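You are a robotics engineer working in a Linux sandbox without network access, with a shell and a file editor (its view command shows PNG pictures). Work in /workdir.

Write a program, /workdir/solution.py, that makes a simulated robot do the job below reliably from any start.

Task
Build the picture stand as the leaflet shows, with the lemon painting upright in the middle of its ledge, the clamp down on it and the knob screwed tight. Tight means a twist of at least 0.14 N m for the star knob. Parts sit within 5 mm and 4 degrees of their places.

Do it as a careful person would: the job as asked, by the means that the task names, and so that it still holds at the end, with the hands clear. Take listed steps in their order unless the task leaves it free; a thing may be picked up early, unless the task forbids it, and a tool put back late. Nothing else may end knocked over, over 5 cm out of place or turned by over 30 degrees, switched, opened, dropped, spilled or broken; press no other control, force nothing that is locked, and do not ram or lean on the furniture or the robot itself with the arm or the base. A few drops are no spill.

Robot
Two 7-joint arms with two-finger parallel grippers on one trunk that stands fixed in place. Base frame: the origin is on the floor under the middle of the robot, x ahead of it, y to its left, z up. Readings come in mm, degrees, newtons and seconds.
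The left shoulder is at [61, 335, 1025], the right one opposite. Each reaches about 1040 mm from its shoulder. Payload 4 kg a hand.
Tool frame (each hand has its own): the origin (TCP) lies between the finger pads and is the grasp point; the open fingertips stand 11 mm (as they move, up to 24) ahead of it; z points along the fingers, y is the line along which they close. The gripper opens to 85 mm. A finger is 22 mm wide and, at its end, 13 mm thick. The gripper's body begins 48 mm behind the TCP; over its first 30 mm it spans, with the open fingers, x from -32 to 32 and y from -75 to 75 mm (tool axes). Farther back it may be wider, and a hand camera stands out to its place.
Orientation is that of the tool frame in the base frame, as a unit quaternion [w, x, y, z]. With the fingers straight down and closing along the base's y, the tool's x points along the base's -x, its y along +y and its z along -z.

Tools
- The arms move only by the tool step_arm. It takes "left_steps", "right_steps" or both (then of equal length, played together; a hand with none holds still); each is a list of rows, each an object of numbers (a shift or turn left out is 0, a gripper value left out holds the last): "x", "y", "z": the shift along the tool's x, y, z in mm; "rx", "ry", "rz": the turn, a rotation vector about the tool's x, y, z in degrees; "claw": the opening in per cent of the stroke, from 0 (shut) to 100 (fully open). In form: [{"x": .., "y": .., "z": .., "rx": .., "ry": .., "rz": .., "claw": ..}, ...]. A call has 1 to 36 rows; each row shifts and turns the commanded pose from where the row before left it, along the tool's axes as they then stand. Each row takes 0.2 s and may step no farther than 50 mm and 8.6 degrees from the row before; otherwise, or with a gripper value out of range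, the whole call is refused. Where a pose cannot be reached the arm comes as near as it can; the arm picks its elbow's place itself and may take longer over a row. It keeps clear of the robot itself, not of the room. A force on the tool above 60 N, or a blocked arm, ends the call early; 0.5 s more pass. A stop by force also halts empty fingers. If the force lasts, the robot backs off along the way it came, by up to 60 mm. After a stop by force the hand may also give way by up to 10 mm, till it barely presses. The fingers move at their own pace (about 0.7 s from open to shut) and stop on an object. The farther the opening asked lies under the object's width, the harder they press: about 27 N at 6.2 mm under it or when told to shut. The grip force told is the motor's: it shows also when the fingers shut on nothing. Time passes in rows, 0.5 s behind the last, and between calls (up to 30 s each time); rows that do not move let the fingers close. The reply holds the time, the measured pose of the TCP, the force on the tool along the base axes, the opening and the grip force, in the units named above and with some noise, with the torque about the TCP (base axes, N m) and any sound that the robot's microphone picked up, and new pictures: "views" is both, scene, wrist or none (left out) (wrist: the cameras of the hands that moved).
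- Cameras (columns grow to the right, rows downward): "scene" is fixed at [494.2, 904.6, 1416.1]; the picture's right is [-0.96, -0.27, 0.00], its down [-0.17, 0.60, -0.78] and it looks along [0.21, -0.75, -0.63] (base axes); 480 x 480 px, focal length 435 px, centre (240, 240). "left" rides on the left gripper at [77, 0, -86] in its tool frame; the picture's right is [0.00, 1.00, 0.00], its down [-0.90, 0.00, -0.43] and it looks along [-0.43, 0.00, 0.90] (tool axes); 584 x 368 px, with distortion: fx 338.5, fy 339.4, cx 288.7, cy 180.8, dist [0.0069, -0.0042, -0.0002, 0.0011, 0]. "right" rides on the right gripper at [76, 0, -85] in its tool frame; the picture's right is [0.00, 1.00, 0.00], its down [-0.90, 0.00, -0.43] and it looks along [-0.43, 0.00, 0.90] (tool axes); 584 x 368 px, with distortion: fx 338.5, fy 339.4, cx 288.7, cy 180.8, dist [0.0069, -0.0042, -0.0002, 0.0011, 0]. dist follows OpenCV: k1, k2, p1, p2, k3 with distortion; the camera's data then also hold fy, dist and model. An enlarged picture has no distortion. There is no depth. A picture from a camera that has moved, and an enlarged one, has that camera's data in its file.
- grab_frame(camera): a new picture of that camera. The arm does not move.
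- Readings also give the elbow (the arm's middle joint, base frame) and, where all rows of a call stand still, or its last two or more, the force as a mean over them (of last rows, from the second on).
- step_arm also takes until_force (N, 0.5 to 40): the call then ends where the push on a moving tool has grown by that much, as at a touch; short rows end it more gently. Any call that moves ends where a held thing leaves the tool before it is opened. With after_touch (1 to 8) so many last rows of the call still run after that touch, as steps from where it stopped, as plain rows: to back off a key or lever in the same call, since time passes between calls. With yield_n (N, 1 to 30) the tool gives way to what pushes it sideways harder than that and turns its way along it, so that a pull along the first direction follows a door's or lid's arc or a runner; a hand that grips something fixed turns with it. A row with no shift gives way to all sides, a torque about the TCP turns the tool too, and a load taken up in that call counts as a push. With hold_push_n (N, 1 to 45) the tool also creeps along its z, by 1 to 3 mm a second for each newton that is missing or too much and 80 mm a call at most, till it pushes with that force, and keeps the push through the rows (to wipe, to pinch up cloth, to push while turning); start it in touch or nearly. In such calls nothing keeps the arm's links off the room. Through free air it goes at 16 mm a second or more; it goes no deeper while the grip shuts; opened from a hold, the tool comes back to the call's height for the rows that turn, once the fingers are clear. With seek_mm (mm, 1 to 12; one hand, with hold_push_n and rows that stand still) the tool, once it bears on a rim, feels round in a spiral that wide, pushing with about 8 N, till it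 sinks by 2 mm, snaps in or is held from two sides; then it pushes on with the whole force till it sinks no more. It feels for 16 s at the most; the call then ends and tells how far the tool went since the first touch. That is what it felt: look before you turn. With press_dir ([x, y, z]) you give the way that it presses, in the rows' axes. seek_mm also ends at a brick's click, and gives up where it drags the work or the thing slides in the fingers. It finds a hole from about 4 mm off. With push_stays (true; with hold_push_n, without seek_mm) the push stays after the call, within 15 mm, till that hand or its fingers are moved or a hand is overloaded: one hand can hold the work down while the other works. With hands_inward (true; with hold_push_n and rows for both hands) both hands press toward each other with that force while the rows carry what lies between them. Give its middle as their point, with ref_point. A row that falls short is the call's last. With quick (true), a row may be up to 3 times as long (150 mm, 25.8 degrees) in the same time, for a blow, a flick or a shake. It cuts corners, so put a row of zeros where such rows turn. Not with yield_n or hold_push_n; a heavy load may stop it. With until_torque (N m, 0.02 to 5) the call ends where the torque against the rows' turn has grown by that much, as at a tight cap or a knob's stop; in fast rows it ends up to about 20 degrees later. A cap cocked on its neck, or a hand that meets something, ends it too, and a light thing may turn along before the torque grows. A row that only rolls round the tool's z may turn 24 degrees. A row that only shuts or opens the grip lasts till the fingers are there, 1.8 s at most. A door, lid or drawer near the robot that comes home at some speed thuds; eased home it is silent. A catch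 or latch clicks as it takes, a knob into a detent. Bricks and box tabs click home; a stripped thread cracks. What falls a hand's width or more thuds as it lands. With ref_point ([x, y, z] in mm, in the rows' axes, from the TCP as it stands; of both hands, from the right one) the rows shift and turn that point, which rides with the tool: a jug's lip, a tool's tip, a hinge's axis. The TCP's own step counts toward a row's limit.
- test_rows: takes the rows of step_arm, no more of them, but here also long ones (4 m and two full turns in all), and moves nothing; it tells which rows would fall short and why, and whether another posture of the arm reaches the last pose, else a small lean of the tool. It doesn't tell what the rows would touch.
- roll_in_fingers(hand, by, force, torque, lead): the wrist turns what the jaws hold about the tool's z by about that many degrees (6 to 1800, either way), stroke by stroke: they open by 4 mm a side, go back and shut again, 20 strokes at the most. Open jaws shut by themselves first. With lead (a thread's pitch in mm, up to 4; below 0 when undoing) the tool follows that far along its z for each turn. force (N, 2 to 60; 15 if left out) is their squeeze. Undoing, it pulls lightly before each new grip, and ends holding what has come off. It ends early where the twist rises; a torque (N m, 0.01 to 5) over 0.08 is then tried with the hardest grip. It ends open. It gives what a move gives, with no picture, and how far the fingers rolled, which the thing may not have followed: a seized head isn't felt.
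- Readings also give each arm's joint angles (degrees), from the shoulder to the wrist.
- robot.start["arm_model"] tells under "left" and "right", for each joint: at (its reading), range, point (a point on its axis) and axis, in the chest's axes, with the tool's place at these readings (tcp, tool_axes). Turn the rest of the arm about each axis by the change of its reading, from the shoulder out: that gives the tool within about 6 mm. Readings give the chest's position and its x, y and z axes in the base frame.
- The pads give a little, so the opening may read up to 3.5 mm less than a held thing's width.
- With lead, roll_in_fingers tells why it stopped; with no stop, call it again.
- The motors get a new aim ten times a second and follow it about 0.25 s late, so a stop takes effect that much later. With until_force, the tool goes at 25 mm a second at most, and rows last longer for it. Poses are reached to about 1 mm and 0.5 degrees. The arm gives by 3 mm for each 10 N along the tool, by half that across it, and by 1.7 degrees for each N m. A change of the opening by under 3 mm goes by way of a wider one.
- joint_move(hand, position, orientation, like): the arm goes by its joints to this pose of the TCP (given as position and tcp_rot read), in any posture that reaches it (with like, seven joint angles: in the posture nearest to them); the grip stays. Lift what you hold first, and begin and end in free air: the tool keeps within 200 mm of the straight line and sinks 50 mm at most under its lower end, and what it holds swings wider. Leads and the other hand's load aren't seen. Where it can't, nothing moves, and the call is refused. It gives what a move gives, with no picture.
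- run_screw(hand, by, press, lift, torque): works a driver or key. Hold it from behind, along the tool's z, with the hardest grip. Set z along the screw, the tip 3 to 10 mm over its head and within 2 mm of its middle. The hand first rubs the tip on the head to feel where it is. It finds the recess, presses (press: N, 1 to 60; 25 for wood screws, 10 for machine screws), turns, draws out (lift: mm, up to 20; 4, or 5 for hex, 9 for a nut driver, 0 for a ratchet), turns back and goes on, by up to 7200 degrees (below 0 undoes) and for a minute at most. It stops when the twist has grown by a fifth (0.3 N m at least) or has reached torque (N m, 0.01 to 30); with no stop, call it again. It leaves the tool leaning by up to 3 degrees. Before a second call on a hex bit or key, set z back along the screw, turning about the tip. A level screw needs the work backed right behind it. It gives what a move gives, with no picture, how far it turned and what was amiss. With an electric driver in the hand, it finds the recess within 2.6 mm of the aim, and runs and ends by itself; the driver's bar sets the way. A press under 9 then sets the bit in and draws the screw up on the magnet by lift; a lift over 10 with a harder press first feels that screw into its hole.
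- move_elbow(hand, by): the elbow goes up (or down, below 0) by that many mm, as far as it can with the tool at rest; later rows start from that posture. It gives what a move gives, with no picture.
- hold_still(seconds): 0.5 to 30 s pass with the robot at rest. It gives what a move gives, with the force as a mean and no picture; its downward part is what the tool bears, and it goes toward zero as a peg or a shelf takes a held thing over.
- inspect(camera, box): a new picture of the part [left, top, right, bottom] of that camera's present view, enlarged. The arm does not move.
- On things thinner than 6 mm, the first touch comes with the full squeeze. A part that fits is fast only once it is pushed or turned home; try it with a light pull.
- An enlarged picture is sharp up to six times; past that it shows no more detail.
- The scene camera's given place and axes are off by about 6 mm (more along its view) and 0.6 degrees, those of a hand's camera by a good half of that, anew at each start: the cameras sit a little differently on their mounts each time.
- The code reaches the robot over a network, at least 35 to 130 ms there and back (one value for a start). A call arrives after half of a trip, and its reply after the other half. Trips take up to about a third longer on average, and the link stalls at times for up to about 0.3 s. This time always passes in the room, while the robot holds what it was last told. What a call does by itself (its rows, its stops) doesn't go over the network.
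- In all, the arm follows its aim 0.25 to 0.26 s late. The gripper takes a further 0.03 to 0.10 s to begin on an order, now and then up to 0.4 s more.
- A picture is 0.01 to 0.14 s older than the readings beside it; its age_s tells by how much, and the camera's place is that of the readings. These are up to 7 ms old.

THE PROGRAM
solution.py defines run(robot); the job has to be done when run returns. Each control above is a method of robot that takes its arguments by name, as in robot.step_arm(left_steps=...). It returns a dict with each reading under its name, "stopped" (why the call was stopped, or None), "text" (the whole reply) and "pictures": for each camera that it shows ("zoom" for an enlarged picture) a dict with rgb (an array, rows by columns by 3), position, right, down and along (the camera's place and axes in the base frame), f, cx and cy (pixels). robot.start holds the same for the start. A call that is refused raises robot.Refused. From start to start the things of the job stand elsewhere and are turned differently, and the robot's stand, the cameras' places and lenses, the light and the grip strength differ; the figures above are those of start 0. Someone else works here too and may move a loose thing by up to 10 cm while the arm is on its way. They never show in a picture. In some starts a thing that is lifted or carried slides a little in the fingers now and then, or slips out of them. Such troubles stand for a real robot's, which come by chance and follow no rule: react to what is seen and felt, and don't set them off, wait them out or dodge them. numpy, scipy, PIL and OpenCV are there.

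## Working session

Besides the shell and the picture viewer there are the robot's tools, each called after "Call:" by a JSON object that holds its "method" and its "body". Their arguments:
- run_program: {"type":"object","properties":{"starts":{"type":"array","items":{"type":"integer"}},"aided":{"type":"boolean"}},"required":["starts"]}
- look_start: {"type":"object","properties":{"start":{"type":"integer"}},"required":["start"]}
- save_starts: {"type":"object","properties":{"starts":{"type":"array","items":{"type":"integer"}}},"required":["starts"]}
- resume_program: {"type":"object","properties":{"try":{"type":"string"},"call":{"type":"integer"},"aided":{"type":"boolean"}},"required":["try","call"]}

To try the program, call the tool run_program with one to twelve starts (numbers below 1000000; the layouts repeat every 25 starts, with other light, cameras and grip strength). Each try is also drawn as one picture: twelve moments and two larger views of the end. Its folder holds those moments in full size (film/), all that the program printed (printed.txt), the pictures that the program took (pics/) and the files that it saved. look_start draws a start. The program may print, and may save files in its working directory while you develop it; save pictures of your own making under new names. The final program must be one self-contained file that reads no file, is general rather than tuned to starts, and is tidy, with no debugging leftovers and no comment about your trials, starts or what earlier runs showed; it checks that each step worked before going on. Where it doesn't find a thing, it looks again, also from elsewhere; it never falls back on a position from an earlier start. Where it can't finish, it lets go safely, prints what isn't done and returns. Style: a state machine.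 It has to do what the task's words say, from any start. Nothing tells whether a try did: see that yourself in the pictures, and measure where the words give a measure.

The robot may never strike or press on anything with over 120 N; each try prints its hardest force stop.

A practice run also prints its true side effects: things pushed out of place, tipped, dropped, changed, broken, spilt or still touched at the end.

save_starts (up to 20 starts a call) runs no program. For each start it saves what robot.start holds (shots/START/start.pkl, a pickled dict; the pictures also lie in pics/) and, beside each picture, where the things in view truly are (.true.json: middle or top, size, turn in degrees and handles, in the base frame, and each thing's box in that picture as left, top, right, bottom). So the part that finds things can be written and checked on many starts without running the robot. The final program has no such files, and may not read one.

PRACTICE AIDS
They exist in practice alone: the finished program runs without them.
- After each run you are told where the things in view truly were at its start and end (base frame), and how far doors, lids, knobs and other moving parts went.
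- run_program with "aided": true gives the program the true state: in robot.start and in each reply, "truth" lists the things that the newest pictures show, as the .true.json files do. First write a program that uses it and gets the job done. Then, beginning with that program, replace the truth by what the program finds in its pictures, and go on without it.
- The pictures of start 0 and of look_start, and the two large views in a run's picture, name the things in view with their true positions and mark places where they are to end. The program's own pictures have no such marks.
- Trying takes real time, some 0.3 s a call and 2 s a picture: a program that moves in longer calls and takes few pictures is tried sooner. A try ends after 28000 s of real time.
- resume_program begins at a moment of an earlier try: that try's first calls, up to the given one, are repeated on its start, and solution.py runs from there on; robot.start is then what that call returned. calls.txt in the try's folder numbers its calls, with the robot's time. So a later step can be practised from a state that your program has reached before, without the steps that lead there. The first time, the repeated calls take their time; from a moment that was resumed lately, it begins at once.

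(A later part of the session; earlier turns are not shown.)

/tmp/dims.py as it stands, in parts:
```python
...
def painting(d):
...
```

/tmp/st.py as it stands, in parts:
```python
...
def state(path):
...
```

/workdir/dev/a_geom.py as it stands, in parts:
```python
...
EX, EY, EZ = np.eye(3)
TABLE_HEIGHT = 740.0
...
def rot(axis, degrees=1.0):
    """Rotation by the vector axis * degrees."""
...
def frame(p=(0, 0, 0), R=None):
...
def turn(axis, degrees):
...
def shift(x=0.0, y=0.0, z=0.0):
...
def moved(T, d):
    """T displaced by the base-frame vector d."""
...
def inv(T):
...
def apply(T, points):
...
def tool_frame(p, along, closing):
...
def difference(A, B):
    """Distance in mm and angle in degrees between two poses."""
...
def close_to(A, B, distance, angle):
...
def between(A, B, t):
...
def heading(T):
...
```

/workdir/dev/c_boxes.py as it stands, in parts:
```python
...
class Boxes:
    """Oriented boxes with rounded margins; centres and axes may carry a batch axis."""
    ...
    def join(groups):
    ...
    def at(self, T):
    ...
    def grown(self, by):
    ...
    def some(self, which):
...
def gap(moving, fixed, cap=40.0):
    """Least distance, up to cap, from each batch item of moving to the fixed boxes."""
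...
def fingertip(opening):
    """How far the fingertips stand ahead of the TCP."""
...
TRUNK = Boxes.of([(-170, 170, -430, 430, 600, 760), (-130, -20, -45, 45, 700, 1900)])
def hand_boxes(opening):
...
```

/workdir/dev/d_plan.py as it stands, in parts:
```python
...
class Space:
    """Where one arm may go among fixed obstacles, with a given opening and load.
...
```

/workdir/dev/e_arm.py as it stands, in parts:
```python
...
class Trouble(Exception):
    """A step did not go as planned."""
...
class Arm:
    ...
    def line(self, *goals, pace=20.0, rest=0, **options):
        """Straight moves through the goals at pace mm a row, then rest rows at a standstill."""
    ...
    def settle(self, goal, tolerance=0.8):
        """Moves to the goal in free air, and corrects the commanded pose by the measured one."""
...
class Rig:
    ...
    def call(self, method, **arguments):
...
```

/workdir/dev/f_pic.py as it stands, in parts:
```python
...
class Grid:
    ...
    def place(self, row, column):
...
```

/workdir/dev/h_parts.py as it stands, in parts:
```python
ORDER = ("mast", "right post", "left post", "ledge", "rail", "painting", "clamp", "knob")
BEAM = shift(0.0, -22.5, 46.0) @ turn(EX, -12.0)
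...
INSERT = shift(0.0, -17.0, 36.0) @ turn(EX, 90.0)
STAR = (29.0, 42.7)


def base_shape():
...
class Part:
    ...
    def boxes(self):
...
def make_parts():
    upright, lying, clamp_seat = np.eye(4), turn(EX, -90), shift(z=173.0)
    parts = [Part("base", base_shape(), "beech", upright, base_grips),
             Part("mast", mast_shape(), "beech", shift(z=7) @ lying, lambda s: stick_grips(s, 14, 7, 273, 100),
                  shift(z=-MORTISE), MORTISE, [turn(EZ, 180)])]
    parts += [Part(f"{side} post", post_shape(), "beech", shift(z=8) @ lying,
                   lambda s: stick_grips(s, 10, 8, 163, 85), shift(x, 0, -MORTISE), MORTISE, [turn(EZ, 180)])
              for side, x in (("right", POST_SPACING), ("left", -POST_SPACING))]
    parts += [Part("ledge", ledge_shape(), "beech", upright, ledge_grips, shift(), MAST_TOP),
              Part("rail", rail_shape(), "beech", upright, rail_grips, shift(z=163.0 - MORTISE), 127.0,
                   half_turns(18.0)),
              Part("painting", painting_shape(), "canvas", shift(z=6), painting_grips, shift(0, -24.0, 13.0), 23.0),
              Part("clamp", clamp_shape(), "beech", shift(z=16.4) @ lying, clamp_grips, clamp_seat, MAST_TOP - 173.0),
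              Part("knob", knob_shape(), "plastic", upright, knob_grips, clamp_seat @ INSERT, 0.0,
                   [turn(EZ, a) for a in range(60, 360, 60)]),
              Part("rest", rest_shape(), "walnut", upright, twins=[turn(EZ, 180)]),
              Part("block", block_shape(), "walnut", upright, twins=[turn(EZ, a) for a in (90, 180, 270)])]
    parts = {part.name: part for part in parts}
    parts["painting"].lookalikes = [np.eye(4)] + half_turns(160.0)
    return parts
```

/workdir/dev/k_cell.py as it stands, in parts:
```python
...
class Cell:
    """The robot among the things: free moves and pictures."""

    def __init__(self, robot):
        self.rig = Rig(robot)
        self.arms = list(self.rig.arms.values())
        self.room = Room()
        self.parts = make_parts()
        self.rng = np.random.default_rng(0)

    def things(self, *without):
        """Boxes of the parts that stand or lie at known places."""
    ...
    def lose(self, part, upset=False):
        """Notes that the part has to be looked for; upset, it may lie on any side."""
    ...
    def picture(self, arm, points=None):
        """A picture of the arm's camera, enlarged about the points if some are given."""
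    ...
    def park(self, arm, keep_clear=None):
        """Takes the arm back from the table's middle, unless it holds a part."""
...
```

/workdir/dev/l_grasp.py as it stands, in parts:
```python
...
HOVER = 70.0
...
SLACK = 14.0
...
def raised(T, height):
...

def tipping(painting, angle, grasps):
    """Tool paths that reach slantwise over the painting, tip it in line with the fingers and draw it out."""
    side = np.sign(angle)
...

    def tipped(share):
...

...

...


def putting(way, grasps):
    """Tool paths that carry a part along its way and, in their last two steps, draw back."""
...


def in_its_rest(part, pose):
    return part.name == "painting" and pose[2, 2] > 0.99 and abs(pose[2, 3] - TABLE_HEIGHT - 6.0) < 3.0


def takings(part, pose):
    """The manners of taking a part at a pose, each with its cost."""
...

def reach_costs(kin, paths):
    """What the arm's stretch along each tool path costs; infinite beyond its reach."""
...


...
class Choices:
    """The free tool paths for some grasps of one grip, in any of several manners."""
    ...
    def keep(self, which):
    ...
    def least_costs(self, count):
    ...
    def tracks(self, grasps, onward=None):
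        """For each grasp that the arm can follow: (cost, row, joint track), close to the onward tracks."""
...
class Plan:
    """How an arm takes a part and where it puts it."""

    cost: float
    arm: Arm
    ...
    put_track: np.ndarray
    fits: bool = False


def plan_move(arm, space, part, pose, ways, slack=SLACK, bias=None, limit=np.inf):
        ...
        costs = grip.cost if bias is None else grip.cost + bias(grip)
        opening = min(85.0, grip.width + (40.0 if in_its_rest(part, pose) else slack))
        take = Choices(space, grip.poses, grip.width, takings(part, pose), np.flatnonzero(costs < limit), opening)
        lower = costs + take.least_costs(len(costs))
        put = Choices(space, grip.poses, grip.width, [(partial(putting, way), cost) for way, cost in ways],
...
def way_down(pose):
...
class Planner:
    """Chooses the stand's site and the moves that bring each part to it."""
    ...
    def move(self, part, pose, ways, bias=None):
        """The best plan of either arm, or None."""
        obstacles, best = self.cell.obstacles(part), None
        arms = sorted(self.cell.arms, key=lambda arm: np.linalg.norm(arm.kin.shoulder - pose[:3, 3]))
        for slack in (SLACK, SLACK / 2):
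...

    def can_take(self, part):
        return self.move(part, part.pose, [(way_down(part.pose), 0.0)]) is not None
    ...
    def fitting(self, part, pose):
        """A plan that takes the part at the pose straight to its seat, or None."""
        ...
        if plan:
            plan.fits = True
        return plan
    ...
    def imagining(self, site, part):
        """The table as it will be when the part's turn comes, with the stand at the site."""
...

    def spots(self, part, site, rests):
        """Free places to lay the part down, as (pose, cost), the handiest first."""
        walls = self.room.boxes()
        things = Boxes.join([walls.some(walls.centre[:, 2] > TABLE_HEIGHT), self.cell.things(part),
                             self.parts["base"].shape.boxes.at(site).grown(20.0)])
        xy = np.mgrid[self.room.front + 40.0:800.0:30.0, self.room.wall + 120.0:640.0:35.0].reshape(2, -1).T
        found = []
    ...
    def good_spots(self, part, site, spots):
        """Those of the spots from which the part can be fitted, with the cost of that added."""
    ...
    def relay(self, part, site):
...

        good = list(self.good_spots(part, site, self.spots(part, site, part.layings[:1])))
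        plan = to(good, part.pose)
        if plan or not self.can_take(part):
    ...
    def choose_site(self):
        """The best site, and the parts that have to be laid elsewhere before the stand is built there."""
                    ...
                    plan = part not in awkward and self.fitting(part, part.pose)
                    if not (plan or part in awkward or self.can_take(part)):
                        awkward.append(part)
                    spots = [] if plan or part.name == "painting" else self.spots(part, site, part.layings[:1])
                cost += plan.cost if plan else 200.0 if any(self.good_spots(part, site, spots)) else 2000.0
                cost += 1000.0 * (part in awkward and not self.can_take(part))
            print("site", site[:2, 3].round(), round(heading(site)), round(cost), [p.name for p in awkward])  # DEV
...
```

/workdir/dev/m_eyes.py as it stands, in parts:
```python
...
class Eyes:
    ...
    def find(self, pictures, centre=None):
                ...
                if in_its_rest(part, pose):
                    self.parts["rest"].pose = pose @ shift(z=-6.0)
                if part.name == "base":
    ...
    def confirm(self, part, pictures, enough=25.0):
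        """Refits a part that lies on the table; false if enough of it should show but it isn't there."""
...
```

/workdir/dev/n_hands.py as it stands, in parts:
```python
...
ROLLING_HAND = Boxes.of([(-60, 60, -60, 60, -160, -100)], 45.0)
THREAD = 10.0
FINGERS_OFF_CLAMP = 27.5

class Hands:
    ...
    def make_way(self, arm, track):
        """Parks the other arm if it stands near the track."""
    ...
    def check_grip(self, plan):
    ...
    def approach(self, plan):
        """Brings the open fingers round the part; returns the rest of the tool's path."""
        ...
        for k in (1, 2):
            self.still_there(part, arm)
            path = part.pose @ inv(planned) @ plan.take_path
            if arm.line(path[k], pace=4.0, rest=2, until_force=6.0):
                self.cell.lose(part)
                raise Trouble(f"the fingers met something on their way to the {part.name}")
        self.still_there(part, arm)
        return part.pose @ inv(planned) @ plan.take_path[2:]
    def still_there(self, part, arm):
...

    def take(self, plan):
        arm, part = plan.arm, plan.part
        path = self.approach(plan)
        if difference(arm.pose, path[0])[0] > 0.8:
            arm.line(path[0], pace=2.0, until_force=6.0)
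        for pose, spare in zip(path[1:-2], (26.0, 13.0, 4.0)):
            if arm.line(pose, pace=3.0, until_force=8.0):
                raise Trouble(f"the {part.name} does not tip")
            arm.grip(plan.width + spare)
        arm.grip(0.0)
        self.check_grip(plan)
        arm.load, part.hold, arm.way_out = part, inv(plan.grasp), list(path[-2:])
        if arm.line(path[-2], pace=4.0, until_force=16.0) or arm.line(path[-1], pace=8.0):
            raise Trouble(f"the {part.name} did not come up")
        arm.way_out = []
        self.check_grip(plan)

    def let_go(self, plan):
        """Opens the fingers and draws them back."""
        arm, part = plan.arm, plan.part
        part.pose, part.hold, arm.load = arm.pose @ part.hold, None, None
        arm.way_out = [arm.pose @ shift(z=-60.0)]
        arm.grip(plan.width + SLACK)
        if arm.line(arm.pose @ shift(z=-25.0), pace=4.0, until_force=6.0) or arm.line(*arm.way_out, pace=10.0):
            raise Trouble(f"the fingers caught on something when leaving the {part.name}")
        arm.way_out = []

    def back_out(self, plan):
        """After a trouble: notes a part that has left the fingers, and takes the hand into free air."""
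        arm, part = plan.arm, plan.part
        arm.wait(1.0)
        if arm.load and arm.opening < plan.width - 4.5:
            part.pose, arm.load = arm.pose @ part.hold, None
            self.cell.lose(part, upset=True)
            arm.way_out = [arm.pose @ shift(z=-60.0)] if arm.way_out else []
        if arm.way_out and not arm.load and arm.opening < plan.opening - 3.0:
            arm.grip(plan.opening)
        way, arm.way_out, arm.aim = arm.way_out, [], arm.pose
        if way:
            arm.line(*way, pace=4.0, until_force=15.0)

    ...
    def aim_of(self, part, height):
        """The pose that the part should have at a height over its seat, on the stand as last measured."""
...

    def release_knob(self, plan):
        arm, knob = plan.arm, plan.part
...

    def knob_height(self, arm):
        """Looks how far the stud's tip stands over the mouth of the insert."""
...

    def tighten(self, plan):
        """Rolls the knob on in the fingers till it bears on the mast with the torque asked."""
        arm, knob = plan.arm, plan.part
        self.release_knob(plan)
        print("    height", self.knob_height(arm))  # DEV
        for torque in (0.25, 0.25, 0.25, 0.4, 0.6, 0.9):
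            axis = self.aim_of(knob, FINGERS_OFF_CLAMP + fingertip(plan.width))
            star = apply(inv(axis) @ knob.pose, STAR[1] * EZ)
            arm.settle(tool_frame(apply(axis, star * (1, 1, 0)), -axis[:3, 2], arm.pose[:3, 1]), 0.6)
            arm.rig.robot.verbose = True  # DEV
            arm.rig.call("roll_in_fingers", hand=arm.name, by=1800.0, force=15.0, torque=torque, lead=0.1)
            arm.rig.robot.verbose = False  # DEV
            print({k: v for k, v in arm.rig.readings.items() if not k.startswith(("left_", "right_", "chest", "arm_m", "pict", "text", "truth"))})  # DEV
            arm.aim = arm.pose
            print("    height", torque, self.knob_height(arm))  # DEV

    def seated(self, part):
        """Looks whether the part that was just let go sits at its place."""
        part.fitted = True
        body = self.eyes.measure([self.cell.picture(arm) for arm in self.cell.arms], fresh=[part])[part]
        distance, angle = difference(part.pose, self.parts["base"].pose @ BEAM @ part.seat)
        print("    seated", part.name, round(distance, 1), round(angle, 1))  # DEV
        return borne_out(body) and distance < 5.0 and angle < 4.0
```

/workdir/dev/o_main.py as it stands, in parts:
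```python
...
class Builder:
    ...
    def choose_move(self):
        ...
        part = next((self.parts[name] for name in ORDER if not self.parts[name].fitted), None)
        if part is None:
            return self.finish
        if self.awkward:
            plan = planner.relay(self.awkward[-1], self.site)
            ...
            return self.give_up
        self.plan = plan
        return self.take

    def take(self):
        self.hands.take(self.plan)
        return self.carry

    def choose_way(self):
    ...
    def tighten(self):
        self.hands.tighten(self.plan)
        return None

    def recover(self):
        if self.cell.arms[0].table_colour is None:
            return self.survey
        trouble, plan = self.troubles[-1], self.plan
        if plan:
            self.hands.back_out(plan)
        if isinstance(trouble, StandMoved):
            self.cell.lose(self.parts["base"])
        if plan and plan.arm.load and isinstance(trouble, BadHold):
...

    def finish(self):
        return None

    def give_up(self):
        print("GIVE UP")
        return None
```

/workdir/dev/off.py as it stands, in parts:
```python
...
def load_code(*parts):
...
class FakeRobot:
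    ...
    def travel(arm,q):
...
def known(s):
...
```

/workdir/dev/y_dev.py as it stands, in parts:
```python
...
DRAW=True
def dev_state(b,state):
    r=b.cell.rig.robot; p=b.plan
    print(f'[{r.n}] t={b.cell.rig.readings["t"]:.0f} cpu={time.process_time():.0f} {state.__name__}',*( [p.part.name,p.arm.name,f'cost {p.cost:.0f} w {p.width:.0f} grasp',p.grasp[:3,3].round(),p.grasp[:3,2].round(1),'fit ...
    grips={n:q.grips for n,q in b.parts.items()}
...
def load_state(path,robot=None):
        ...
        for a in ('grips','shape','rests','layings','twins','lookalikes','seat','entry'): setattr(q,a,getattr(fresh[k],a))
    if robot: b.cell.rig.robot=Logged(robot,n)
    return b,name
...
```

View /workdir/runs/018_start10/film.png

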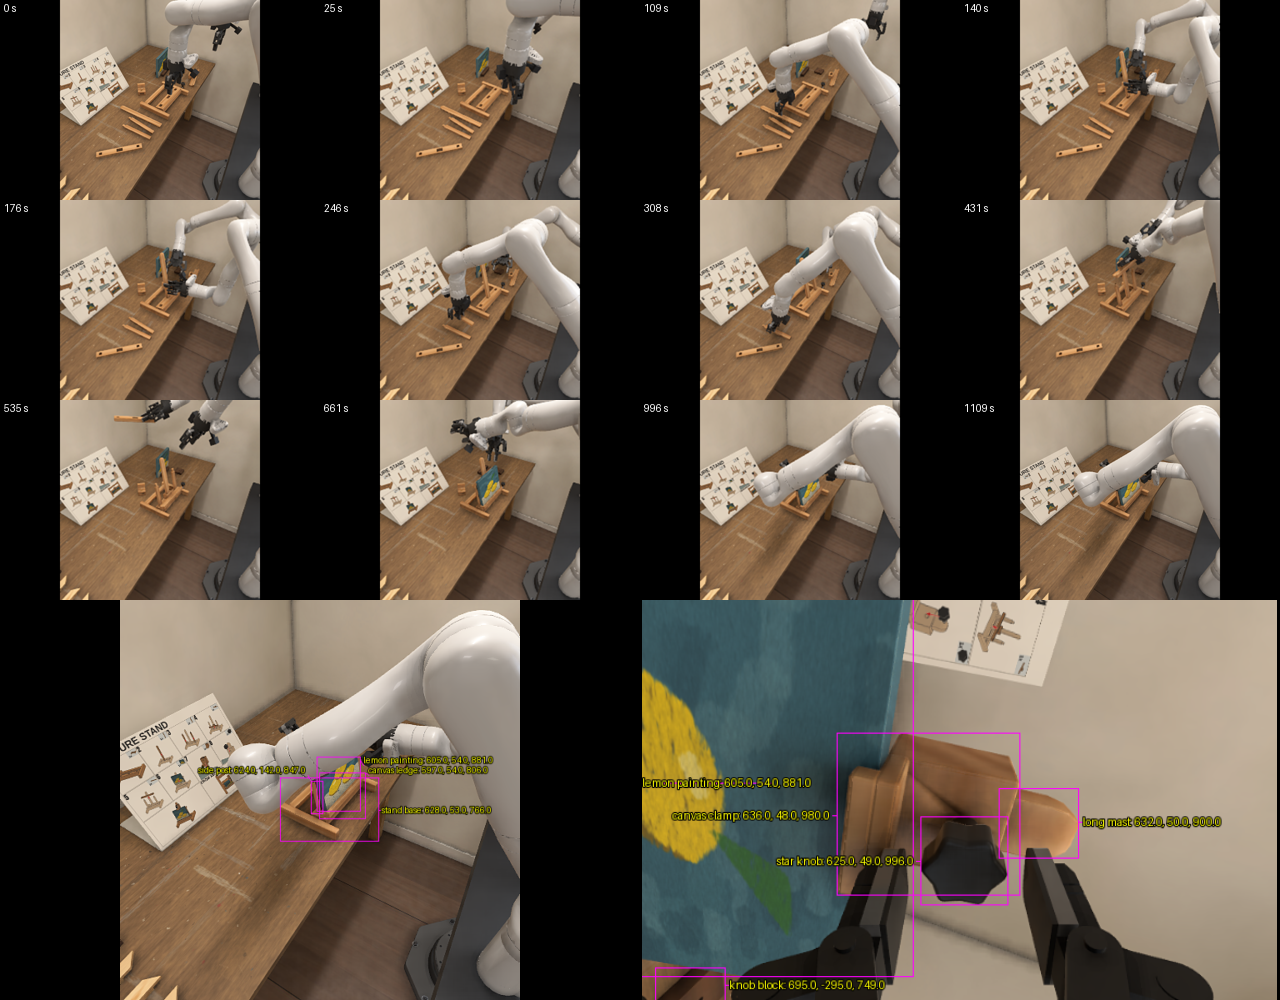

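```bash
cd /workdir/dev; cp -r /workdir/dev /tmp/dev_018; python3 - <<'E'
s=open('l_grasp.py').read()

a=s.index('def tipping(painting'); b=s.index('def putting(way')
s=s[:a]+'''def tipped(painting, angle):
    """The painting's pose when its rest is tipped over one edge of its foot."""
    foot = shift(0.0, -35.0 * np.sign(angle), 0.0) @ inv(IN_REST)
    return painting @ foot @ turn(EX, angle) @ inv(foot)


def dragged(painting, angle, goal):
    return [tipped(between(painting, goal, t), share * angle)
            for t, share in ((0.0, 1.0), (0.35, 1.0), (0.7, 1.0), (1.0, 1.0), (1.0, 0.5), (1.0, 0.0))]


def drawing(painting, angle, goal, grasps):
    """Tool paths that reach slantwise over the painting, tip it in line with the fingers, slide it
    in its rest to the goal, stand it up there and draw back."""
    side = np.sign(angle)
    top = shift(0.0, 8.6 * side, 160.0)

    def astride(share):
        slant = top @ turn(EX, (1.0 - share) * (angle + 8.0 * side)) @ inv(top)
        return (tipped(painting, share * angle) @ slant
                @ shift(0.0, -14.0 * side * (1.0 - share), -8.0 * (1.0 - share ** 3)) @ grasps)

    reaching = [astride(0.0) @ shift(z=-back) for back in (55.0, 30.0)] + [astride(s) for s in (0.0, 0.4, 0.75)]
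    return np.concatenate([np.stack(reaching, 1), putting(dragged(painting, angle, goal), grasps)], 1)


def pushing(rest, goal, pushers):
    """Tool paths that come down before the rest, push it to the goal and draw back."""
    before = rest @ shift(y=-8.0 * np.sign(rest[0, 1])) @ pushers
    way = [between(rest, goal, t) for t in (0.0, 0.35, 0.7, 1.0)]
    return np.concatenate([np.stack([before @ shift(z=-HOVER), before], 1), putting(way, pushers)], 1)


'''+s[b:]

a=s.index('def in_its_rest'); b=s.index('def reach_costs')
s=s[:a]+'''def in_its_rest(part, pose):
    return part.name == "painting" and pose[2, 2] > 0.99 and abs((pose @ inv(IN_REST))[2, 3] - TABLE_HEIGHT) < 3.0


'''+s[b:]

s=s.replace('''    """How an arm takes a part and where it puts it."""
''','''    """How an arm takes a part and where it puts it; the purpose is to lay, fit, draw or push it."""
''').replace("    fits: bool = False\n",'''    purpose: str = "lay"

    @property
    def fits(self):
        return self.purpose == "fit"
''').replace("plan.fits = True",'plan.purpose = "fit"')
s=s.replace('''        opening = min(85.0, grip.width + (40.0 if in_its_rest(part, pose) else slack))
        take = Choices(space, grip.poses, grip.width, takings(part, pose), np.flatnonzero(costs < limit), opening)
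''','''        opening = min(85.0, grip.width + slack)
        take = Choices(space, grip.poses, grip.width, [(partial(taking, pose), 0.0)],
                       np.flatnonzero(costs < limit), opening)
''')
s=s.replace('''        obstacles, best = self.cell.obstacles(part), None
        arms =''','''        obstacles, best, rest = self.cell.obstacles(part), None, self.parts["rest"]
        if in_its_rest(part, pose):
            obstacles = Boxes.join([self.cell.obstacles(part, rest), rest.shape.boxes.at(pose @ inv(IN_REST))])
        arms =''')
s=s.replace('''    def can_take(self, part):''','''    def stroke(self, purpose, part, poses, costs, width, opening, manners, goal):
        """The best plan of either arm for one unbroken tool path, or None."""
        best = None
        for arm in self.cell.arms:
            choices = Choices(Space(arm.kin, self.cell.obstacles(part), TRUNK), poses, width, manners,
                              np.flatnonzero(np.isfinite(costs)), opening)
            choices.keep(gap(hand_boxes(opening).at(choices.paths[:, 2 - (purpose == "push")]), part.boxes()) > 2.0)
            lower = costs + choices.least_costs(len(costs))
            order = np.argsort(lower)[:min(96, np.isfinite(lower).sum())]
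            for batch in np.split(order, np.arange(16, len(order), 16)):
                if not len(batch) or (best and lower[batch[0]] > best.cost):
                    break
                for g, (cost, row, track) in choices.tracks(batch).items():
                    if best is None or cost + costs[g] < best.cost:
                        best = Plan(cost + costs[g], arm, part, width, opening, poses[g], choices.paths[row],
                                    track, [goal], track, purpose)
        return best

    def can_take(self, part):''')
s=s.replace('''        """Free places to lay the part down, as (pose, cost), the handiest first."""
        walls = self.room.boxes()
        things = Boxes.join([walls.some(walls.centre[:, 2] > TABLE_HEIGHT), self.cell.things(part),
                             self.parts["base"].shape.boxes.at(site).grown(20.0)])
''','''        """Free places to lay the part down, as (pose, cost), the handiest first."""
        if in_its_rest(part, part.pose):
            return self.nearer_places(part)
        things = Boxes.join([self.standing(part), self.parts["base"].shape.boxes.at(site).grown(20.0)])
''')
s=s.replace('''    def spots(self, part, site, rests):''','''    def standing(self, *without):
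        """The obstacles over the table's top."""
        obstacles = self.cell.obstacles(*without)
        return obstacles.some(obstacles.centre[:, 2] > TABLE_HEIGHT)

    def can_drag(self, painting, angle, goal):
        rest = self.parts["rest"]
        both = Boxes.join([painting.shape.boxes, rest.shape.boxes.at(inv(IN_REST))])
        return gap(both.at(np.array(dragged(painting.pose, angle, goal))), self.standing(painting, rest)).min() > 6.0

    def nearer_places(self, painting):
        """Places to slide the painting to in its rest; those that leave the rest in order come first."""
        home, found = painting.pose @ inv(self.cell.drawn), []
        for x, y, yaw in itertools.product((0, -20, -34, -42, -70, -100), (0, 24, -24), range(-52, 53, 13)):
            pose = moved(home @ turn(EZ, yaw), (x, y, 0.0))
            if not close_to(pose, painting.pose, 8.0, 4.0) and self.can_drag(painting, 0.0, pose):
                cost = 0.4 * np.hypot(x, y) + 0.2 * abs(y) + 0.8 * abs(yaw)
                found.append((pose, cost + 150.0 * (not close_to(pose, home, 42.5, 26.5))))
        return sorted(found, key=lambda spot: spot[1])

    def drawing_near(self, painting, site):
        """A plan that slides the painting in its rest to where it can be lifted out upright and fitted."""
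        grip, side = painting.grips[0], np.sign(painting.pose[0, 1])
        costs = np.where((grip.poses[:, 2, 3] > 140.0) & (grip.poses[:, 2, 2] < -0.45), grip.cost, np.inf)
        spots = self.good_spots(painting, site, self.nearer_places(painting))
        while some := sorted(itertools.islice(spots, 5), key=lambda spot: spot[1]):
            for goal, _ in some:
                manners = [(partial(drawing, painting.pose, side * angle, goal), 1.2 * angle)
                           for angle in (0, 8, 14, 20, 26, 32, 38) if self.can_drag(painting, side * angle, goal)]
                plan = self.stroke("draw", painting, grip.poses, costs, grip.width, grip.width + 40.0, manners, goal)
                if plan:
                    return plan
        return None

    def pushing_back(self, rest):
        """A plan that pushes the empty rest back toward its place with both fingertips."""
        side, opening, pushers = np.sign(rest.pose[0, 1]), 64.0, []
        for pitch, hand in itertools.product((45.0, 60.0, 75.0), (1.0, -1.0)):
            c, s = np.cos(np.radians(pitch)), np.sin(np.radians(pitch))
            tips = tool_frame((0.0, -side * (35.0 + 11.0 * s), 4.0 + 11.0 * c), (0.0, side * c, -s), hand * EX)
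            pushers.append(tips @ shift(z=-fingertip(opening)))
        home = rest.pose @ inv(self.cell.drawn)
        for share in (1.0, 0.8, 0.6):
            goal = between(rest.pose, home @ shift(x=self.cell.drawn[0, 3]), share)
            plan = self.stroke("push", rest, np.array(pushers), np.zeros(len(pushers)), opening, opening,
                               [(partial(pushing, rest.pose, goal), 0.0)], goal)
            if plan:
                return plan
        return None

    def spots(self, part, site, rests):''')
s=s.replace('''        good = list(self.good_spots(part, site, self.spots(part, site, part.layings[:1])))
''','''        if in_its_rest(part, part.pose):
            return self.drawing_near(part, site)
        good = list(self.good_spots(part, site, self.spots(part, site, part.layings[:1])))
''')
s=s.replace('''                    if not (plan or part in awkward or self.can_take(part)):
                        awkward.append(part)
                    spots = [] if plan or part.name == "painting" else self.spots(part, site, part.layings[:1])
                cost += plan.cost if plan else 200.0 if any(self.good_spots(part, site, spots)) else 2000.0
''','''                    if not (plan or part in awkward or part.name == "painting" or self.can_take(part)):
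                        awkward.append(part)
                    spots = [] if plan else self.spots(part, site, part.layings[:1])
                cost += plan.cost if plan else 120.0 + next(self.good_spots(part, site, spots), (None, 2000.0))[1]
''')
open('l_grasp.py','w').write(s)

s=open('h_parts.py').read()
s=s.replace("STAR = (29.0, 42.7)\n","STAR = (29.0, 42.7)\nIN_REST = shift(z=6.0)\n").replace('"canvas", shift(z=6), painting_grips','"canvas", IN_REST, painting_grips')
open('h_parts.py','w').write(s)
s=open('k_cell.py').read()
s=s.replace('''    """The robot among the things: free moves and pictures."""
''','''    """The robot among the things: free moves and pictures.

    Drawn is how far the robot has moved the painting's rest from its place.
    """
''').replace('''        self.rng = np.random.default_rng(0)
''','''        self.drawn = np.eye(4)
        self.rng = np.random.default_rng(0)
''')
open('k_cell.py','w').write(s)
s=open('m_eyes.py').read()
s=s.replace("pose @ shift(z=-6.0)","pose @ inv(IN_REST)")
open('m_eyes.py','w').write(s)
E
cat > /tmp/t13.py <<'E'
exec(open('/workdir/dev/off.py').read()); exec(load_code(*'abcdefghijkl'))
np.set_printoptions(precision=0,suppress=True,linewidth=190)
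for s in map(int,sys.argv[1:]):
    c=known(s); P=c.parts; pl=Planner(c); t=time.time()
    site,awk=pl.choose_site(); out=[f'{time.time()-t:.0f}s']
    def relay(p):
        t0=time.time(); q=pl.relay(p,site)
        if q is None: out.append(f'[{p.name} NO RELAY]'); return False
        if q.purpose=='draw':
            d=inv(p.pose)@q.way[-1]; c.drawn=c.drawn@d; P['rest'].pose=q.way[-1]@inv(IN_REST)
            ang=difference(q.take_path[5]@inv(q.grasp),p.pose)[1]
            out.append(f'[DRAW {q.arm.name[0]}{q.cost:.0f} tip {ang:.0f} by {q.way[-1][:2,3]-p.pose[:2,3]} {heading(d):.0f} grasp {q.grasp[:3,3]} {time.time()-t0:.0f}s]'); p.pose=q.way[-1]; return True
        p.pose=q.way[-1]; out.append(f'[{p.name}->{q.arm.name[0]}{q.cost:.0f} {p.pose[:2,3]}]'); return True
    for p in awk: relay(p)
    q=pl.move(P['base'],P['base'].pose,[(way_down(site),0)]); out.append('base '+('----' if q is None else f'{q.arm.name[0]}{q.cost:.0f}'))
    P['base'].pose=site
    for n in ORDER:
        p=P[n]
        for k in range(3):
            q=pl.fitting(p,p.pose)
            if q or not relay(p): break
        out.append(f'{n[:5]} '+('----' if q is None else f'{q.arm.name[0]}{q.cost:.0f}'))
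        p.pose=site@BEAM@p.seat; p.fitted=True
    if not close_to(c.drawn,np.eye(4),46,27.5):
        q=pl.pushing_back(P['rest']); out.append('PUSH '+('----' if q is None else f'{q.arm.name[0]}{q.cost:.0f} left {difference(q.way[-1],P["rest"].pose@inv(c.drawn))}'))
    print('==',s,site[:2,3],round(heading(site)),*out,round(time.time()-t),flush=True)
E
export OPENBLAS_NUM_THREADS=1; (timeout 570 python3 /tmp/t13.py 0 1 2 3 4 5 > /tmp/o1.txt 2>&1 &) ; timeout 570 python3 /tmp/t13.py 6 7 8 9 10 11 > /tmp/o2.txt 2>&1; sleep 5; cat /tmp/o1.txt /tmp/o2.txt
```

```text
site [630.  63.] -90 657 []
site [612.  63.] -90 664 []
site [625.  59.] -83 635 ['knob']
site [645.  63.] -87 635 []
site [618.  63.] -97 694 []
== 0 [625.  59.] -83 21s [knob->r37 [ 616. -453.]] base l5 mast l45 right l19 left  l44 ledge l14 rail l20 [DRAW r16 tip 8 by [0. 0.] -13 grasp [ 12.   0. 164.] 3s] paint r40 clamp r14 knob r26 37
site [630.  75.] -90 496 []
site [612.  75.] -90 502 []
site [625.  67.] -83 451 []
site [645.  75.] -87 454 []
site [618.  83.] -97 538 []
== 1 [625.  67.] -83 22s base l4 mast l21 right l19 left  l47 ledge l10 rail l34 [DRAW l64 tip 14 by [0. 0.] 26 grasp [-57.   0. 164.] 5s] paint l62 clamp r10 knob r26 32
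site [630.  51.] -90 1749 ['clamp']
site [612.  51.] -90 749 []
site [625.  63.] -83 1688 ['clamp']
site [645.  55.] -87 1707 ['clamp']
site [618.  47.] -97 816 []
== 2 [612.  51.] -90 24s base r6 mast l34 right l19 left  l57 [ledge->r16 [ 616. -384.]] ledge r9 rail l51 [DRAW r53 tip 14 by [0. 0.] 26 grasp [ 22.   0. 160.] 8s] paint l54 [clamp->r28 [ 574. -315.]] clamp r9 knob r25 62
site [630. -73.] -90 788 []
site [624. -73.] -90 789 []
site [625. -65.] -83 913 []
site [645. -69.] -87 796 []
site [624. -73.] -97 805 []
== 3 [630. -73.] -90 31s base r5 mast l39 right l19 left  l20 [ledge->r19 [ 664. -532.]] ledge r13 rail l26 [painting NO RELAY] paint ---- clamp r26 knob r51 65
site [636.  96.] -99 585 []
site [630.  83.] -90 541 []
site [612.  83.] -90 539 []
site [625.  83.] -83 495 []
site [645.  83.] -87 502 []
site [618.  91.] -97 615 []
== 4 [625.  83.] -83 26s base l4 mast l27 right l25 left  l51 ledge l12 rail l56 [DRAW r53 tip 20 by [-34.   0.] -26 grasp [  8.   0. 160.] 7s] paint r53 clamp r10 knob r26 36
site [630.  71.] -90 540 []
site [624.  67.] -90 540 []
site [625.  63.] -83 503 []
site [645.  75.] -87 522 []
site [624.  71.] -97 543 []
== 6 [625.  63.] -83 20s base l5 mast l20 right l36 left  l46 ledge l11 rail l20 [DRAW r103 tip 26 by [0. 0.] 39 grasp [-102.    0.  158.] 13s] paint l78 clamp r36 knob r27 PUSH r24 left (np.float64(0.0), np.float64(0.0)) 36
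site [630. 151.] -90 540 []
site [612. 151.] -90 594 []
site [625. 151.] -83 549 []
site [645. 151.] -87 538 []
site [618. 151.] -97 564 []
== 7 [645. 151.] -87 28s base r7 mast l75 right l22 left  l63 ledge l17 rail l33 [DRAW r3 tip 0 by [0. 0.] -13 grasp [  8.   0. 160.] 8s] paint r50 clamp r8 knob r28 40
site [630.  47.] -90 640 []
site [612.  47.] -90 647 []
site [625.  51.] -83 630 []
site [645.  51.] -87 629 []
site [618.  39.] -97 644 []
== 8 [645.  51.] -87 23s base r8 mast l24 right l19 left  l40 [ledge->l13 [616. 334.]] ledge l14 rail l39 [DRAW r34 tip 14 by [0. 0.] -26 grasp [ 12.   0. 164.] 3s] paint r44 clamp r10 knob r25 39
site [630.  99.] -90 594 []
site [624.  99.] -90 595 []
site [625.  95.] -83 615 []
site [645.  99.] -87 578 []
site [624.  95.] -97 589 []
== 9 [645.  99.] -87 20s base l6 mast l61 right l19 left  l54 [ledge->r18 [ 618. -230.]] ledge l13 rail l28 paint l103 clamp r44 knob r44 34
site [628.  52.] -92 447 []
site [630.  55.] -90 473 []
site [612.  55.] -90 473 []
site [625.  55.] -83 451 []
site [645.  55.] -87 458 []
site [618.  51.] -97 502 []
== 10 [628.  52.] -92 19s base l3 mast l35 right l19 left  l55 ledge l37 rail r31 [DRAW r56 tip 14 by [0. 0.] 26 grasp [ 22.   0. 160.] 5s] paint l60 clamp l10 knob r26 28
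site [649. -91.] -92 659 []
site [630. -85.] -90 664 []
site [612. -81.] -90 713 []
site [625. -85.] -83 679 []
site [645. -85.] -87 665 []
site [618. -69.] -97 692 []
== 11 [649. -91.] -92 26s base r3 mast l18 right l21 left  l19 [ledge->r17 [ 616. -532.]] ledge r12 rail l91 [DRAW r57 tip 14 by [-42.   0.] -26 grasp [  6.   0. 162.] 7s] paint r48 clamp r79 knob r48 50
```

```bash
cat /tmp/o1.txt | tail -7; cat > /tmp/t14.py <<'E'
exec(open('/workdir/dev/off.py').read()); exec(load_code(*'abcdefghijkl'))
np.set_printoptions(precision=0,suppress=True,linewidth=190)
s=int(sys.argv[1]); c=known(s); P=c.parts; pl=Planner(c); site=frame((630,-73,740),rot(EZ,-90)); p=P['painting']
print(p.pose[:3,3],c.room.leaflet[:2,3],heading(c.room.leaflet),c.room.leaflet_half,c.room.wall, P['block'].pose[:3,3])
with pl.imagining(site,p):
    sp=pl.nearer_places(p); print(len(sp))
    for goal,cost in pl.good_spots(p,site,sp):
        grip, side = p.grips[0], np.sign(p.pose[0, 1])
        costs = np.where((grip.poses[:, 2, 3] > 140.0) & (grip.poses[:, 2, 2] < -0.45), grip.cost, np.inf)
        out=[]
        for angle in (20,26,32,38,44):
            m=[(partial(drawing, p.pose, side * angle, goal), 1.2 * angle)]
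            q=pl.stroke("draw", p, grip.poses, costs, grip.width, grip.width + 40.0, m, goal)
            ch=[len(Choices(Space(a.kin, c.obstacles(p), TRUNK), grip.poses, grip.width, m,np.flatnonzero(np.isfinite(costs)), 57).cost) for a in c.arms]
            out.append((angle,bool(pl.can_drag(p,side*angle,goal)),ch,q and round(q.cost)))
        print(goal[:2,3]-p.pose[:2,3],round(heading(inv(p.pose)@goal)),round(cost),out,flush=True)
E
export OPENBLAS_NUM_THREADS=1; timeout 300 python3 /tmp/t14.py 3
```

```text
site [636.  96.] -99 585 []
site [630.  83.] -90 541 []
site [612.  83.] -90 539 []
site [625.  83.] -83 495 []
site [645.  83.] -87 502 []
site [618.  91.] -97 615 []
== 4 [625.  83.] -83 26s base l4 mast l27 right l25 left  l51 ledge l12 rail l56 [DRAW r53 tip 20 by [-34.   0.] -26 grasp [  8.   0. 160.] 7s] paint r53 clamp r10 knob r26 36
[ 952. -272.  746.] [976. 129.] 10.999999999999998 242.87893074312092 -673.0 [ 743. -393.  740.]
160
[0. 0.] -52 259 [(20, True, [0, 0], None), (26, True, [0, 0], None), (32, True, [0, 0], None), (38, True, [0, 0], None), (44, True, [0, 0], None)]
[-42.   0.] -39 303 [(20, True, [0, 0], None), (26, True, [0, 0], None), (32, True, [0, 0], None), (38, True, [0, 0], None), (44, True, [0, 0], None)]
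[-20.   0.] -52 253 [(20, True, [0, 0], None), (26, True, [0, 0], None), (32, True, [0, 0], None), (38, True, [0, 0], None), (44, True, [0, 4], None)]
[-34.  24.] -39 307 [(20, True, [0, 0], None), (26, True, [0, 0], None), (32, True, [0, 0], None), (38, True, [0, 0], None), (44, True, [0, 0], None)]
[-34.   0.] -52 252 [(20, True, [0, 0], None), (26, True, [0, 0], None), (32, True, [0, 0], None), (38, True, [0, 0], None), (44, True, [0, 10], None)]
[-42.  24.] -39 288 [(20, True, [0, 0], None), (26, True, [0, 0], None), (32, True, [0, 0], None), (38, True, [0, 0], None), (44, True, [0, 0], None)]
[ 0. 24.] -52 269 [(20, True, [0, 0], None), (26, True, [0, 0], None), (32, True, [0, 0], None), (38, True, [0, 0], None), (44, True, [0, 0], None)]
[  0. -24.] -52 278 [(20, True, [0, 0], None), (26, True, [0, 0], None), (32, True, [0, 0], None), (38, True, [0, 0], None), (44, True, [0, 0], None)]
[-42.   0.] -52 251 [(20, True, [0, 0], None), (26, True, [0, 0], None), (32, True, [0, 0], None), (38, True, [0, 0], None), (44, True, [0, 16], None)]
[-20.  24.] -52 260 [(20, True, [0, 0], None), (26, True, [0, 0], None), (32, True, [0, 0], None), (38, True, [0, 0], None), (44, True, [0, 4], None)]
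[-20. -24.] -52 265 [(20, True, [0, 0], None), (26, True, [0, 0], None), (32, True, [0, 0], None), (38, True, [0, 0], None), (44, True, [0, 2], None)]
[-70.   0.] -39 271 [(20, True, [0, 0], None), (26, True, [0, 0], None), (32, True, [0, 0], None), (38, True, [0, 0], None), (44, True, [0, 4], None)]
[-34.  24.] -52 258 [(20, True, [0, 0], None), (26, True, [0, 0], None), (32, True, [0, 0], None), (38, True, [0, 0], None), (44, True, [0, 3], None)]
[-34. -24.] -52 262 [(20, True, [0, 0], None), (26, True, [0, 0], None), (32, True, [0, 0], None), (38, True, [0, 0], None), (44, True, [0, 10], None)]
[-70.  24.] -39 273 [(20, True, [0, 0], None), (26, True, [0, 0], None), (32, True, [0, 0], None), (38, True, [0, 0], None), (44, True, [0, 10], None)]
[-70. -24.] -39 284 [(20, True, [0, 0], None), (26, True, [0, 0], None), (32, True, [0, 0], None), (38, True, [0, 0], None), (44, True, [0, 0], None)]
[-42.  24.] -52 257 [(20, True, [0, 0], None), (26, True, [0, 0], None), (32, True, [0, 0], None), (38, True, [0, 0], None), (44, True, [0, 1], None)]
[-42. -24.] -52 261 [(20, True, [0, 0], None), (26, True, [0, 0], None), (32, True, [0, 0], None), (38, True, [0, 0], None), (44, True, [0, 16], None)]
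[-70.   0.] -52 257 [(20, True, [0, 0], None), (26, True, [0, 0], None), (32, True, [0, 0], None), (38, True, [0, 16], None), (44, True, [0, 1], None)]
[-100.    0.] -39 262 [(20, True, [0, 0], None), (26, True, [0, 0], None), (32, True, [0, 0], None), (38, True, [0, 2], None), (44, True, [0, 24], None)]
[-70.  24.] -52 264 [(20, True, [0, 0], None), (26, True, [0, 0], None), (32, True, [0, 0], None), (38, True, [0, 11], None), (44, True, [0, 0], None)]
[-70. -24.] -52 264 [(20, True, [0, 0], None), (26, True, [0, 0], None), (32, True, [0, 0], None), (38, True, [0, 14], None), (44, True, [0, 35], None)]
[-100.   24.] -39 266 [(20, True, [0, 0], None), (26, True, [0, 0], None), (32, True, [0, 0], None), (38, True, [0, 2], None), (44, True, [0, 11], None)]
[-100.  -24.] -39 270 [(20, True, [0, 0], None), (26, True, [0, 0], None), (32, True, [0, 0], None), (38, True, [0, 12], None), (44, True, [0, 34], None)]
[-100.    0.] -52 269 [(20, True, [0, 0], None), (26, True, [0, 0], None), (32, True, [0, 0], None), (38, True, [0, 17], None), (44, True, [0, 0], None)]
[-100.    0.] 52 315 [(20, True, [0, 0], None), (26, True, [0, 0], None), (32, True, [0, 34], None), (38, False, [0, 61], None), (44, False, [0, 49], None)]
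[-100.   24.] -52 275 [(20, True, [0, 0], None), (26, True, [0, 0], None), (32, True, [0, 0], None), (38, True, [0, 4], None), (44, False, [0, 0], None)]
[-100.  -24.] 52 332 [(20, False, [0, 0], None), (26, False, [0, 0], None), (32, False, [0, 40], None), (38, False, [0, 70], None), (44, False, [0, 58], None)]
```

```bash
cd /workdir/dev; python3 - <<'E'
s=open('l_grasp.py').read()
a=s.index('def dragged(painting'); b=s.index('def pushing(rest')
s=s[:a]+'''def dragged(painting, angle, goal, last):
    """The painting's poses as it slides in its tipped rest to the goal and is raised to the last angle."""
    return [tipped(between(painting, goal, t), angle + share * (last - angle))
            for t, share in ((0.0, 0.0), (0.35, 0.0), (0.7, 0.0), (1.0, 0.0), (1.0, 0.5), (1.0, 1.0))]


def tipping(painting, angle, grasps):
    """Tool poses that reach slantwise over the painting's top and tip it nearly in line with the fingers."""
    side = np.sign(angle)
    top = shift(0.0, 8.6 * side, 160.0)

    def astride(share):
        slant = top @ turn(EX, (1.0 - share) * (angle + 8.0 * side)) @ inv(top)
        return (tipped(painting, share * angle) @ slant
                @ shift(0.0, -14.0 * side * (1.0 - share), -8.0 * (1.0 - share ** 3)) @ grasps)

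    return [astride(0.0) @ shift(z=-back) for back in (55.0, 30.0)] + [astride(s) for s in (0.0, 0.4, 0.75)]


def drawing(painting, angle, goal, last, grasps):
    """Tool paths that tip the painting, slide it to the goal and let it stand up again."""
    return np.stack(tipping(painting, angle, grasps) + [T @ grasps for T in dragged(painting, angle, goal, last)]
                    + tipping(goal, last, grasps)[::-1], 1)


'''+s[b:]
s=s.replace("dragged(painting.pose, angle, goal))), self.standing(painting, rest)).min() > 6.0","dragged(painting.pose, angle, goal, 0.0)))\n        return gap(both, self.standing(painting, rest)).min() > 6.0").replace("        return gap(both.at(np.array(dragged","        both = both.at(np.array(dragged")
s=s.replace('''                manners = [(partial(drawing, painting.pose, side * angle, goal), 1.2 * angle)
                           for angle in (0, 8, 14, 20, 26, 32, 38) if self.can_drag(painting, side * angle, goal)]
''','''                manners = [(partial(drawing, painting.pose, side * angle, goal, side * last), angle + 0.6 * last)
                           for angle in (0, 10, 18, 25, 31, 37) if self.can_drag(painting, side * angle, goal)
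                           for last in {0, angle // 2, angle}]
''')
open('l_grasp.py','w').write(s)

s=open('n_hands.py').read()
s=s.replace('''        self.still_there(part, arm)
        return part.pose @ inv(planned) @ plan.take_path[2:]
''','''        self.still_there(part, arm)
        path = part.pose @ inv(planned) @ plan.take_path[2:]
        if difference(arm.pose, path[0])[0] > 0.8:
            arm.line(path[0], pace=2.0, until_force=6.0)
        return path[1:]
''')
a=s.index('    def take(self, plan):'); b=s.index('    def let_go(self, plan):')
s=s[:a]+'''    def take(self, plan):
        arm, part = plan.arm, plan.part
        path = self.approach(plan)
        arm.grip(0.0)
        self.check_grip(plan)
        arm.load, part.hold, arm.way_out = part, inv(plan.grasp), list(path)
        if arm.line(path[0], pace=4.0, until_force=16.0) or arm.line(path[1], pace=8.0):
            raise Trouble(f"the {part.name} did not come up")
        arm.way_out = []
        self.check_grip(plan)

    def draw_near(self, plan):
        """Slides the painting in its rest to where it can be lifted out upright."""
        arm, painting, rest = plan.arm, plan.part, self.parts["rest"]
        planned = painting.pose
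        path = self.approach(plan)
        before, goal = painting.pose, painting.pose @ inv(planned) @ plan.way[-1]

        def go(poses, opening):
            stopped = arm.line(*poses, pace=3.0, until_force=10.0)
            arm.way_out = [arm.pose @ shift(z=-55.0)]
            if stopped:
                self.cell.lose(painting)
                raise Trouble("the painting's rest does not slide")
            arm.grip(opening)

        go(path[:1], plan.width + 26.0)
        go(path[1:2], plan.width + 13.0)
        go(path[2:3], 0.0)
        self.check_grip(plan)
        go(raised(path[3:8], 0.7), plan.width + 13.0)
        go(path[8:9], plan.width + 26.0)
        go(path[9:10], plan.opening)
        arm.line(*path[10:], pace=4.0, until_force=8.0)
        arm.way_out, painting.pose, rest.pose = [], goal, goal @ inv(IN_REST)
        self.cell.drawn = self.cell.drawn @ inv(before) @ goal
        self.still_there(painting, arm)
        rest.pose = painting.pose @ inv(IN_REST)

    def push_back(self, plan):
        """Pushes the empty rest toward its place."""
        arm, rest, path = plan.arm, plan.part, plan.take_path
        self.make_way(arm, plan.take_track)
        self.cell.travel(arm, plan.take_track[0])
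        arm.grip(plan.opening)
        arm.way_out = [arm.pose]
        stopped = arm.line(path[1], pace=4.0, until_force=5.0)
        if not stopped:
            stopped = arm.line(*path[2:-2], pace=2.5, until_force=8.0)
            self.cell.drawn, rest.pose = self.cell.drawn @ inv(rest.pose) @ plan.way[-1], plan.way[-1]
        arm.way_out = [arm.pose @ shift(z=-60.0)]
        if stopped or arm.line(*arm.way_out, pace=8.0):
            raise Trouble("the painting's rest cannot be pushed back")
        arm.way_out = []
        self.eyes.confirm(rest, [self.cell.picture(arm)])

'''+s[b:]
a=s.index('    def release_knob(self, plan):'); b=s.index('    def knob_height')
s=s[:a]+s[b:]
a=s.index('    def tighten(self, plan):'); b=s.index('    def seated(self, part):')
s=s[:a]+'''    def tighten(self, plan):
        """Rolls the knob on in the fingers till it bears on the mast with the torque asked."""
        arm, knob = plan.arm, plan.part
        knob.pose, knob.hold, knob.fitted, arm.load = arm.pose @ knob.hold, None, True, None
        arm.way_out = [arm.pose @ shift(z=-60.0)]
        arm.grip(plan.width + SLACK)
        self.knob_height(arm)
        for _ in range(8):
            axis = self.aim_of(knob, FINGERS_OFF_CLAMP + fingertip(plan.width))
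            star = apply(inv(axis) @ knob.pose, STAR[1] * EZ)
            arm.settle(tool_frame(apply(axis, star * (1, 1, 0)), -axis[:3, 2], arm.pose[:3, 1]))
            stopped = arm.rig.call("roll_in_fingers", hand=arm.name, by=900.0, force=15.0, torque=TORQUE, lead=0.1)
            arm.aim, arm.way_out = arm.pose, [arm.pose @ shift(z=-60.0)]
            height = self.knob_height(arm)
            print("    height", round(height, 2), stopped)  # DEV
            if stopped and "torque" in stopped and height < 1.0 - THREAD:
                arm.line(*arm.way_out, pace=4.0, until_force=6.0)
                arm.way_out = []
                return
        raise Trouble("the knob does not come tight")

'''+s[b:]
s=s.replace("THREAD = 10.0\n","THREAD = 10.3\nTORQUE = 0.35\n")
open('n_hands.py','w').write(s)

s=open('o_main.py').read()
s=s.replace('''        self.plan = plan
        return self.take
''','''        self.plan = plan
        return self.draw_near if plan.purpose == "draw" else self.take

    def draw_near(self):
        self.hands.draw_near(self.plan)
        return self.choose_move
''')
s=s.replace('''        self.hands.tighten(self.plan)
        return None''','''        self.hands.tighten(self.plan)
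        return self.choose_move

    def push_back(self):
        plan = self.planner.pushing_back(self.parts["rest"])
        if plan is None:
            print("Cannot push the painting's rest back to its place")
        else:
            self.plan = plan
            self.hands.push_back(plan)
        return self.finish''')
s=s.replace('''        if part is None:
            return self.finish
''','''        if part is None:
            return self.finish if close_to(self.cell.drawn, np.eye(4), 45.0, 27.5) else self.push_back
''')
s=s.replace('''    def finish(self):
        return None
''','''    def finish(self):
        for arm in self.cell.arms:
            self.cell.park(arm)
        return None
''')
open('o_main.py','w').write(s)
s=open('y_dev.py').read()
s=s.replace("if state.__name__=='take' else []","if state.__name__ in('take','draw_near') else []")
s=s.replace("    if robot: b.cell.rig.robot","    if not hasattr(b.cell,'drawn'): b.cell.drawn=np.eye(4)\n    if robot: b.cell.rig.robot")
open('y_dev.py','w').write(s)
E
grep -n "def can_drag" -A6 l_grasp.py; cat /tmp/o1.txt | tail -7
export OPENBLAS_NUM_THREADS=1; (timeout 570 python3 /tmp/t13.py 3 0 1 2 4 5 > /tmp/o1.txt 2>&1 &) ; timeout 570 python3 /tmp/t13.py 6 7 8 9 10 11 > /tmp/o2.txt 2>&1; sleep 45; grep -h -v ^site /tmp/o1.txt /tmp/o2.txt
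```

```text
291:    def can_drag(self, painting, angle, goal):
292-        rest = self.parts["rest"]
293-        both = Boxes.join([painting.shape.boxes, rest.shape.boxes.at(inv(IN_REST))])
294-        both = both.at(np.array(dragged(painting.pose, angle, goal, 0.0)))
295-        return gap(both, self.standing(painting, rest)).min() > 6.0
296-
297-    def nearer_places(self, painting):
site [657.   0.] -90 711 ['clamp']
site [630.   3.] -90 744 ['clamp']
site [612.  15.] -90 737 ['clamp']
site [625.   7.] -83 730 ['clamp']
site [645.  15.] -87 721 ['clamp']
site [618.  -5.] -97 782 ['clamp']
== 5 [657.   0.] -90 30s [clamp->r19 [ 634. -450.]] base r3 mast l53 right l31 left  l29 [ledge->r21 [ 598. -337.]] ledge l11 rail r46 [DRAW r31 tip 14 by [-20.   0.] 26 grasp [-12.   0. 164.] 8s] paint l76 clamp r10 knob r25 67
== 3 [630. -73.] -90 32s base r5 mast l39 right l19 left  l20 [ledge->r19 [ 664. -532.]] ledge r13 rail l26 [DRAW r83 tip 31 by [-34.   0.] -52 grasp [  4.   0. 168.] 12s] paint r46 clamp r26 knob r51 PUSH ---- 58
== 0 [625.  59.] -83 25s [knob->r37 [ 616. -453.]] base l5 mast l45 right l19 left  l44 ledge l14 rail l20 [DRAW r16 tip 10 by [0. 0.] -13 grasp [ 12.   0. 164.] 7s] paint r40 clamp r14 knob r26 46
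== 1 [625.  67.] -83 21s base l4 mast l21 right l19 left  l47 ledge l10 rail l34 [DRAW r35 tip 18 by [0. 0.] 26 grasp [ -3.   0. 164.] 12s] paint l62 clamp r10 knob r26 36
== 2 [612.  51.] -90 30s base r6 mast l34 right l19 left  l57 [ledge->r16 [ 616. -384.]] ledge r9 rail l51 [DRAW r28 tip 10 by [0. 0.] 26 grasp [ -0.   0. 164.] 13s] paint l54 [clamp->r28 [ 574. -315.]] clamp r9 knob r25 76
== 4 [625.  83.] -83 30s base l4 mast l27 right l25 left  l51 ledge l12 rail l56 [DRAW r38 tip 18 by [-34.   0.] -26 grasp [  8.   0. 167.] 10s] paint r53 clamp r10 knob r26 45
== 6 [625.  63.] -83 21s base l5 mast l20 right l36 left  l46 ledge l11 rail l20 [DRAW r47 tip 25 by [-34.   0.] 26 grasp [ -0.   0. 169.] 12s] paint l67 clamp r36 knob r27 35
== 7 [645. 151.] -87 26s base r7 mast l75 right l22 left  l63 ledge l17 rail l33 [DRAW r3 tip 0 by [0. 0.] -13 grasp [  8.   0. 160.] 11s] paint r50 clamp r8 knob r28 41
== 8 [645.  51.] -87 24s base r8 mast l24 right l19 left  l40 [ledge->l13 [616. 334.]] ledge l14 rail l39 [DRAW r33 tip 18 by [0. 0.] -26 grasp [ 12.   0. 164.] 7s] paint r44 clamp r10 knob r25 46
== 9 [645.  99.] -87 21s base l6 mast l61 right l19 left  l54 [ledge->r18 [ 618. -230.]] ledge l13 rail l28 paint l103 clamp r44 knob r44 38
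== 10 [628.  52.] -92 23s base l3 mast l35 right l19 left  l55 ledge l37 rail r31 [DRAW r31 tip 18 by [0. 0.] 26 grasp [ -6.   0. 162.] 16s] paint l60 clamp l10 knob r26 43
== 11 [649. -91.] -92 32s base r3 mast l18 right l21 left  l19 [ledge->r17 [ 616. -532.]] ledge r12 rail l91 [DRAW r40 tip 18 by [-42.   0.] -26 grasp [ 33.   0. 164.] 8s] paint r48 clamp r79 knob r48 60
```

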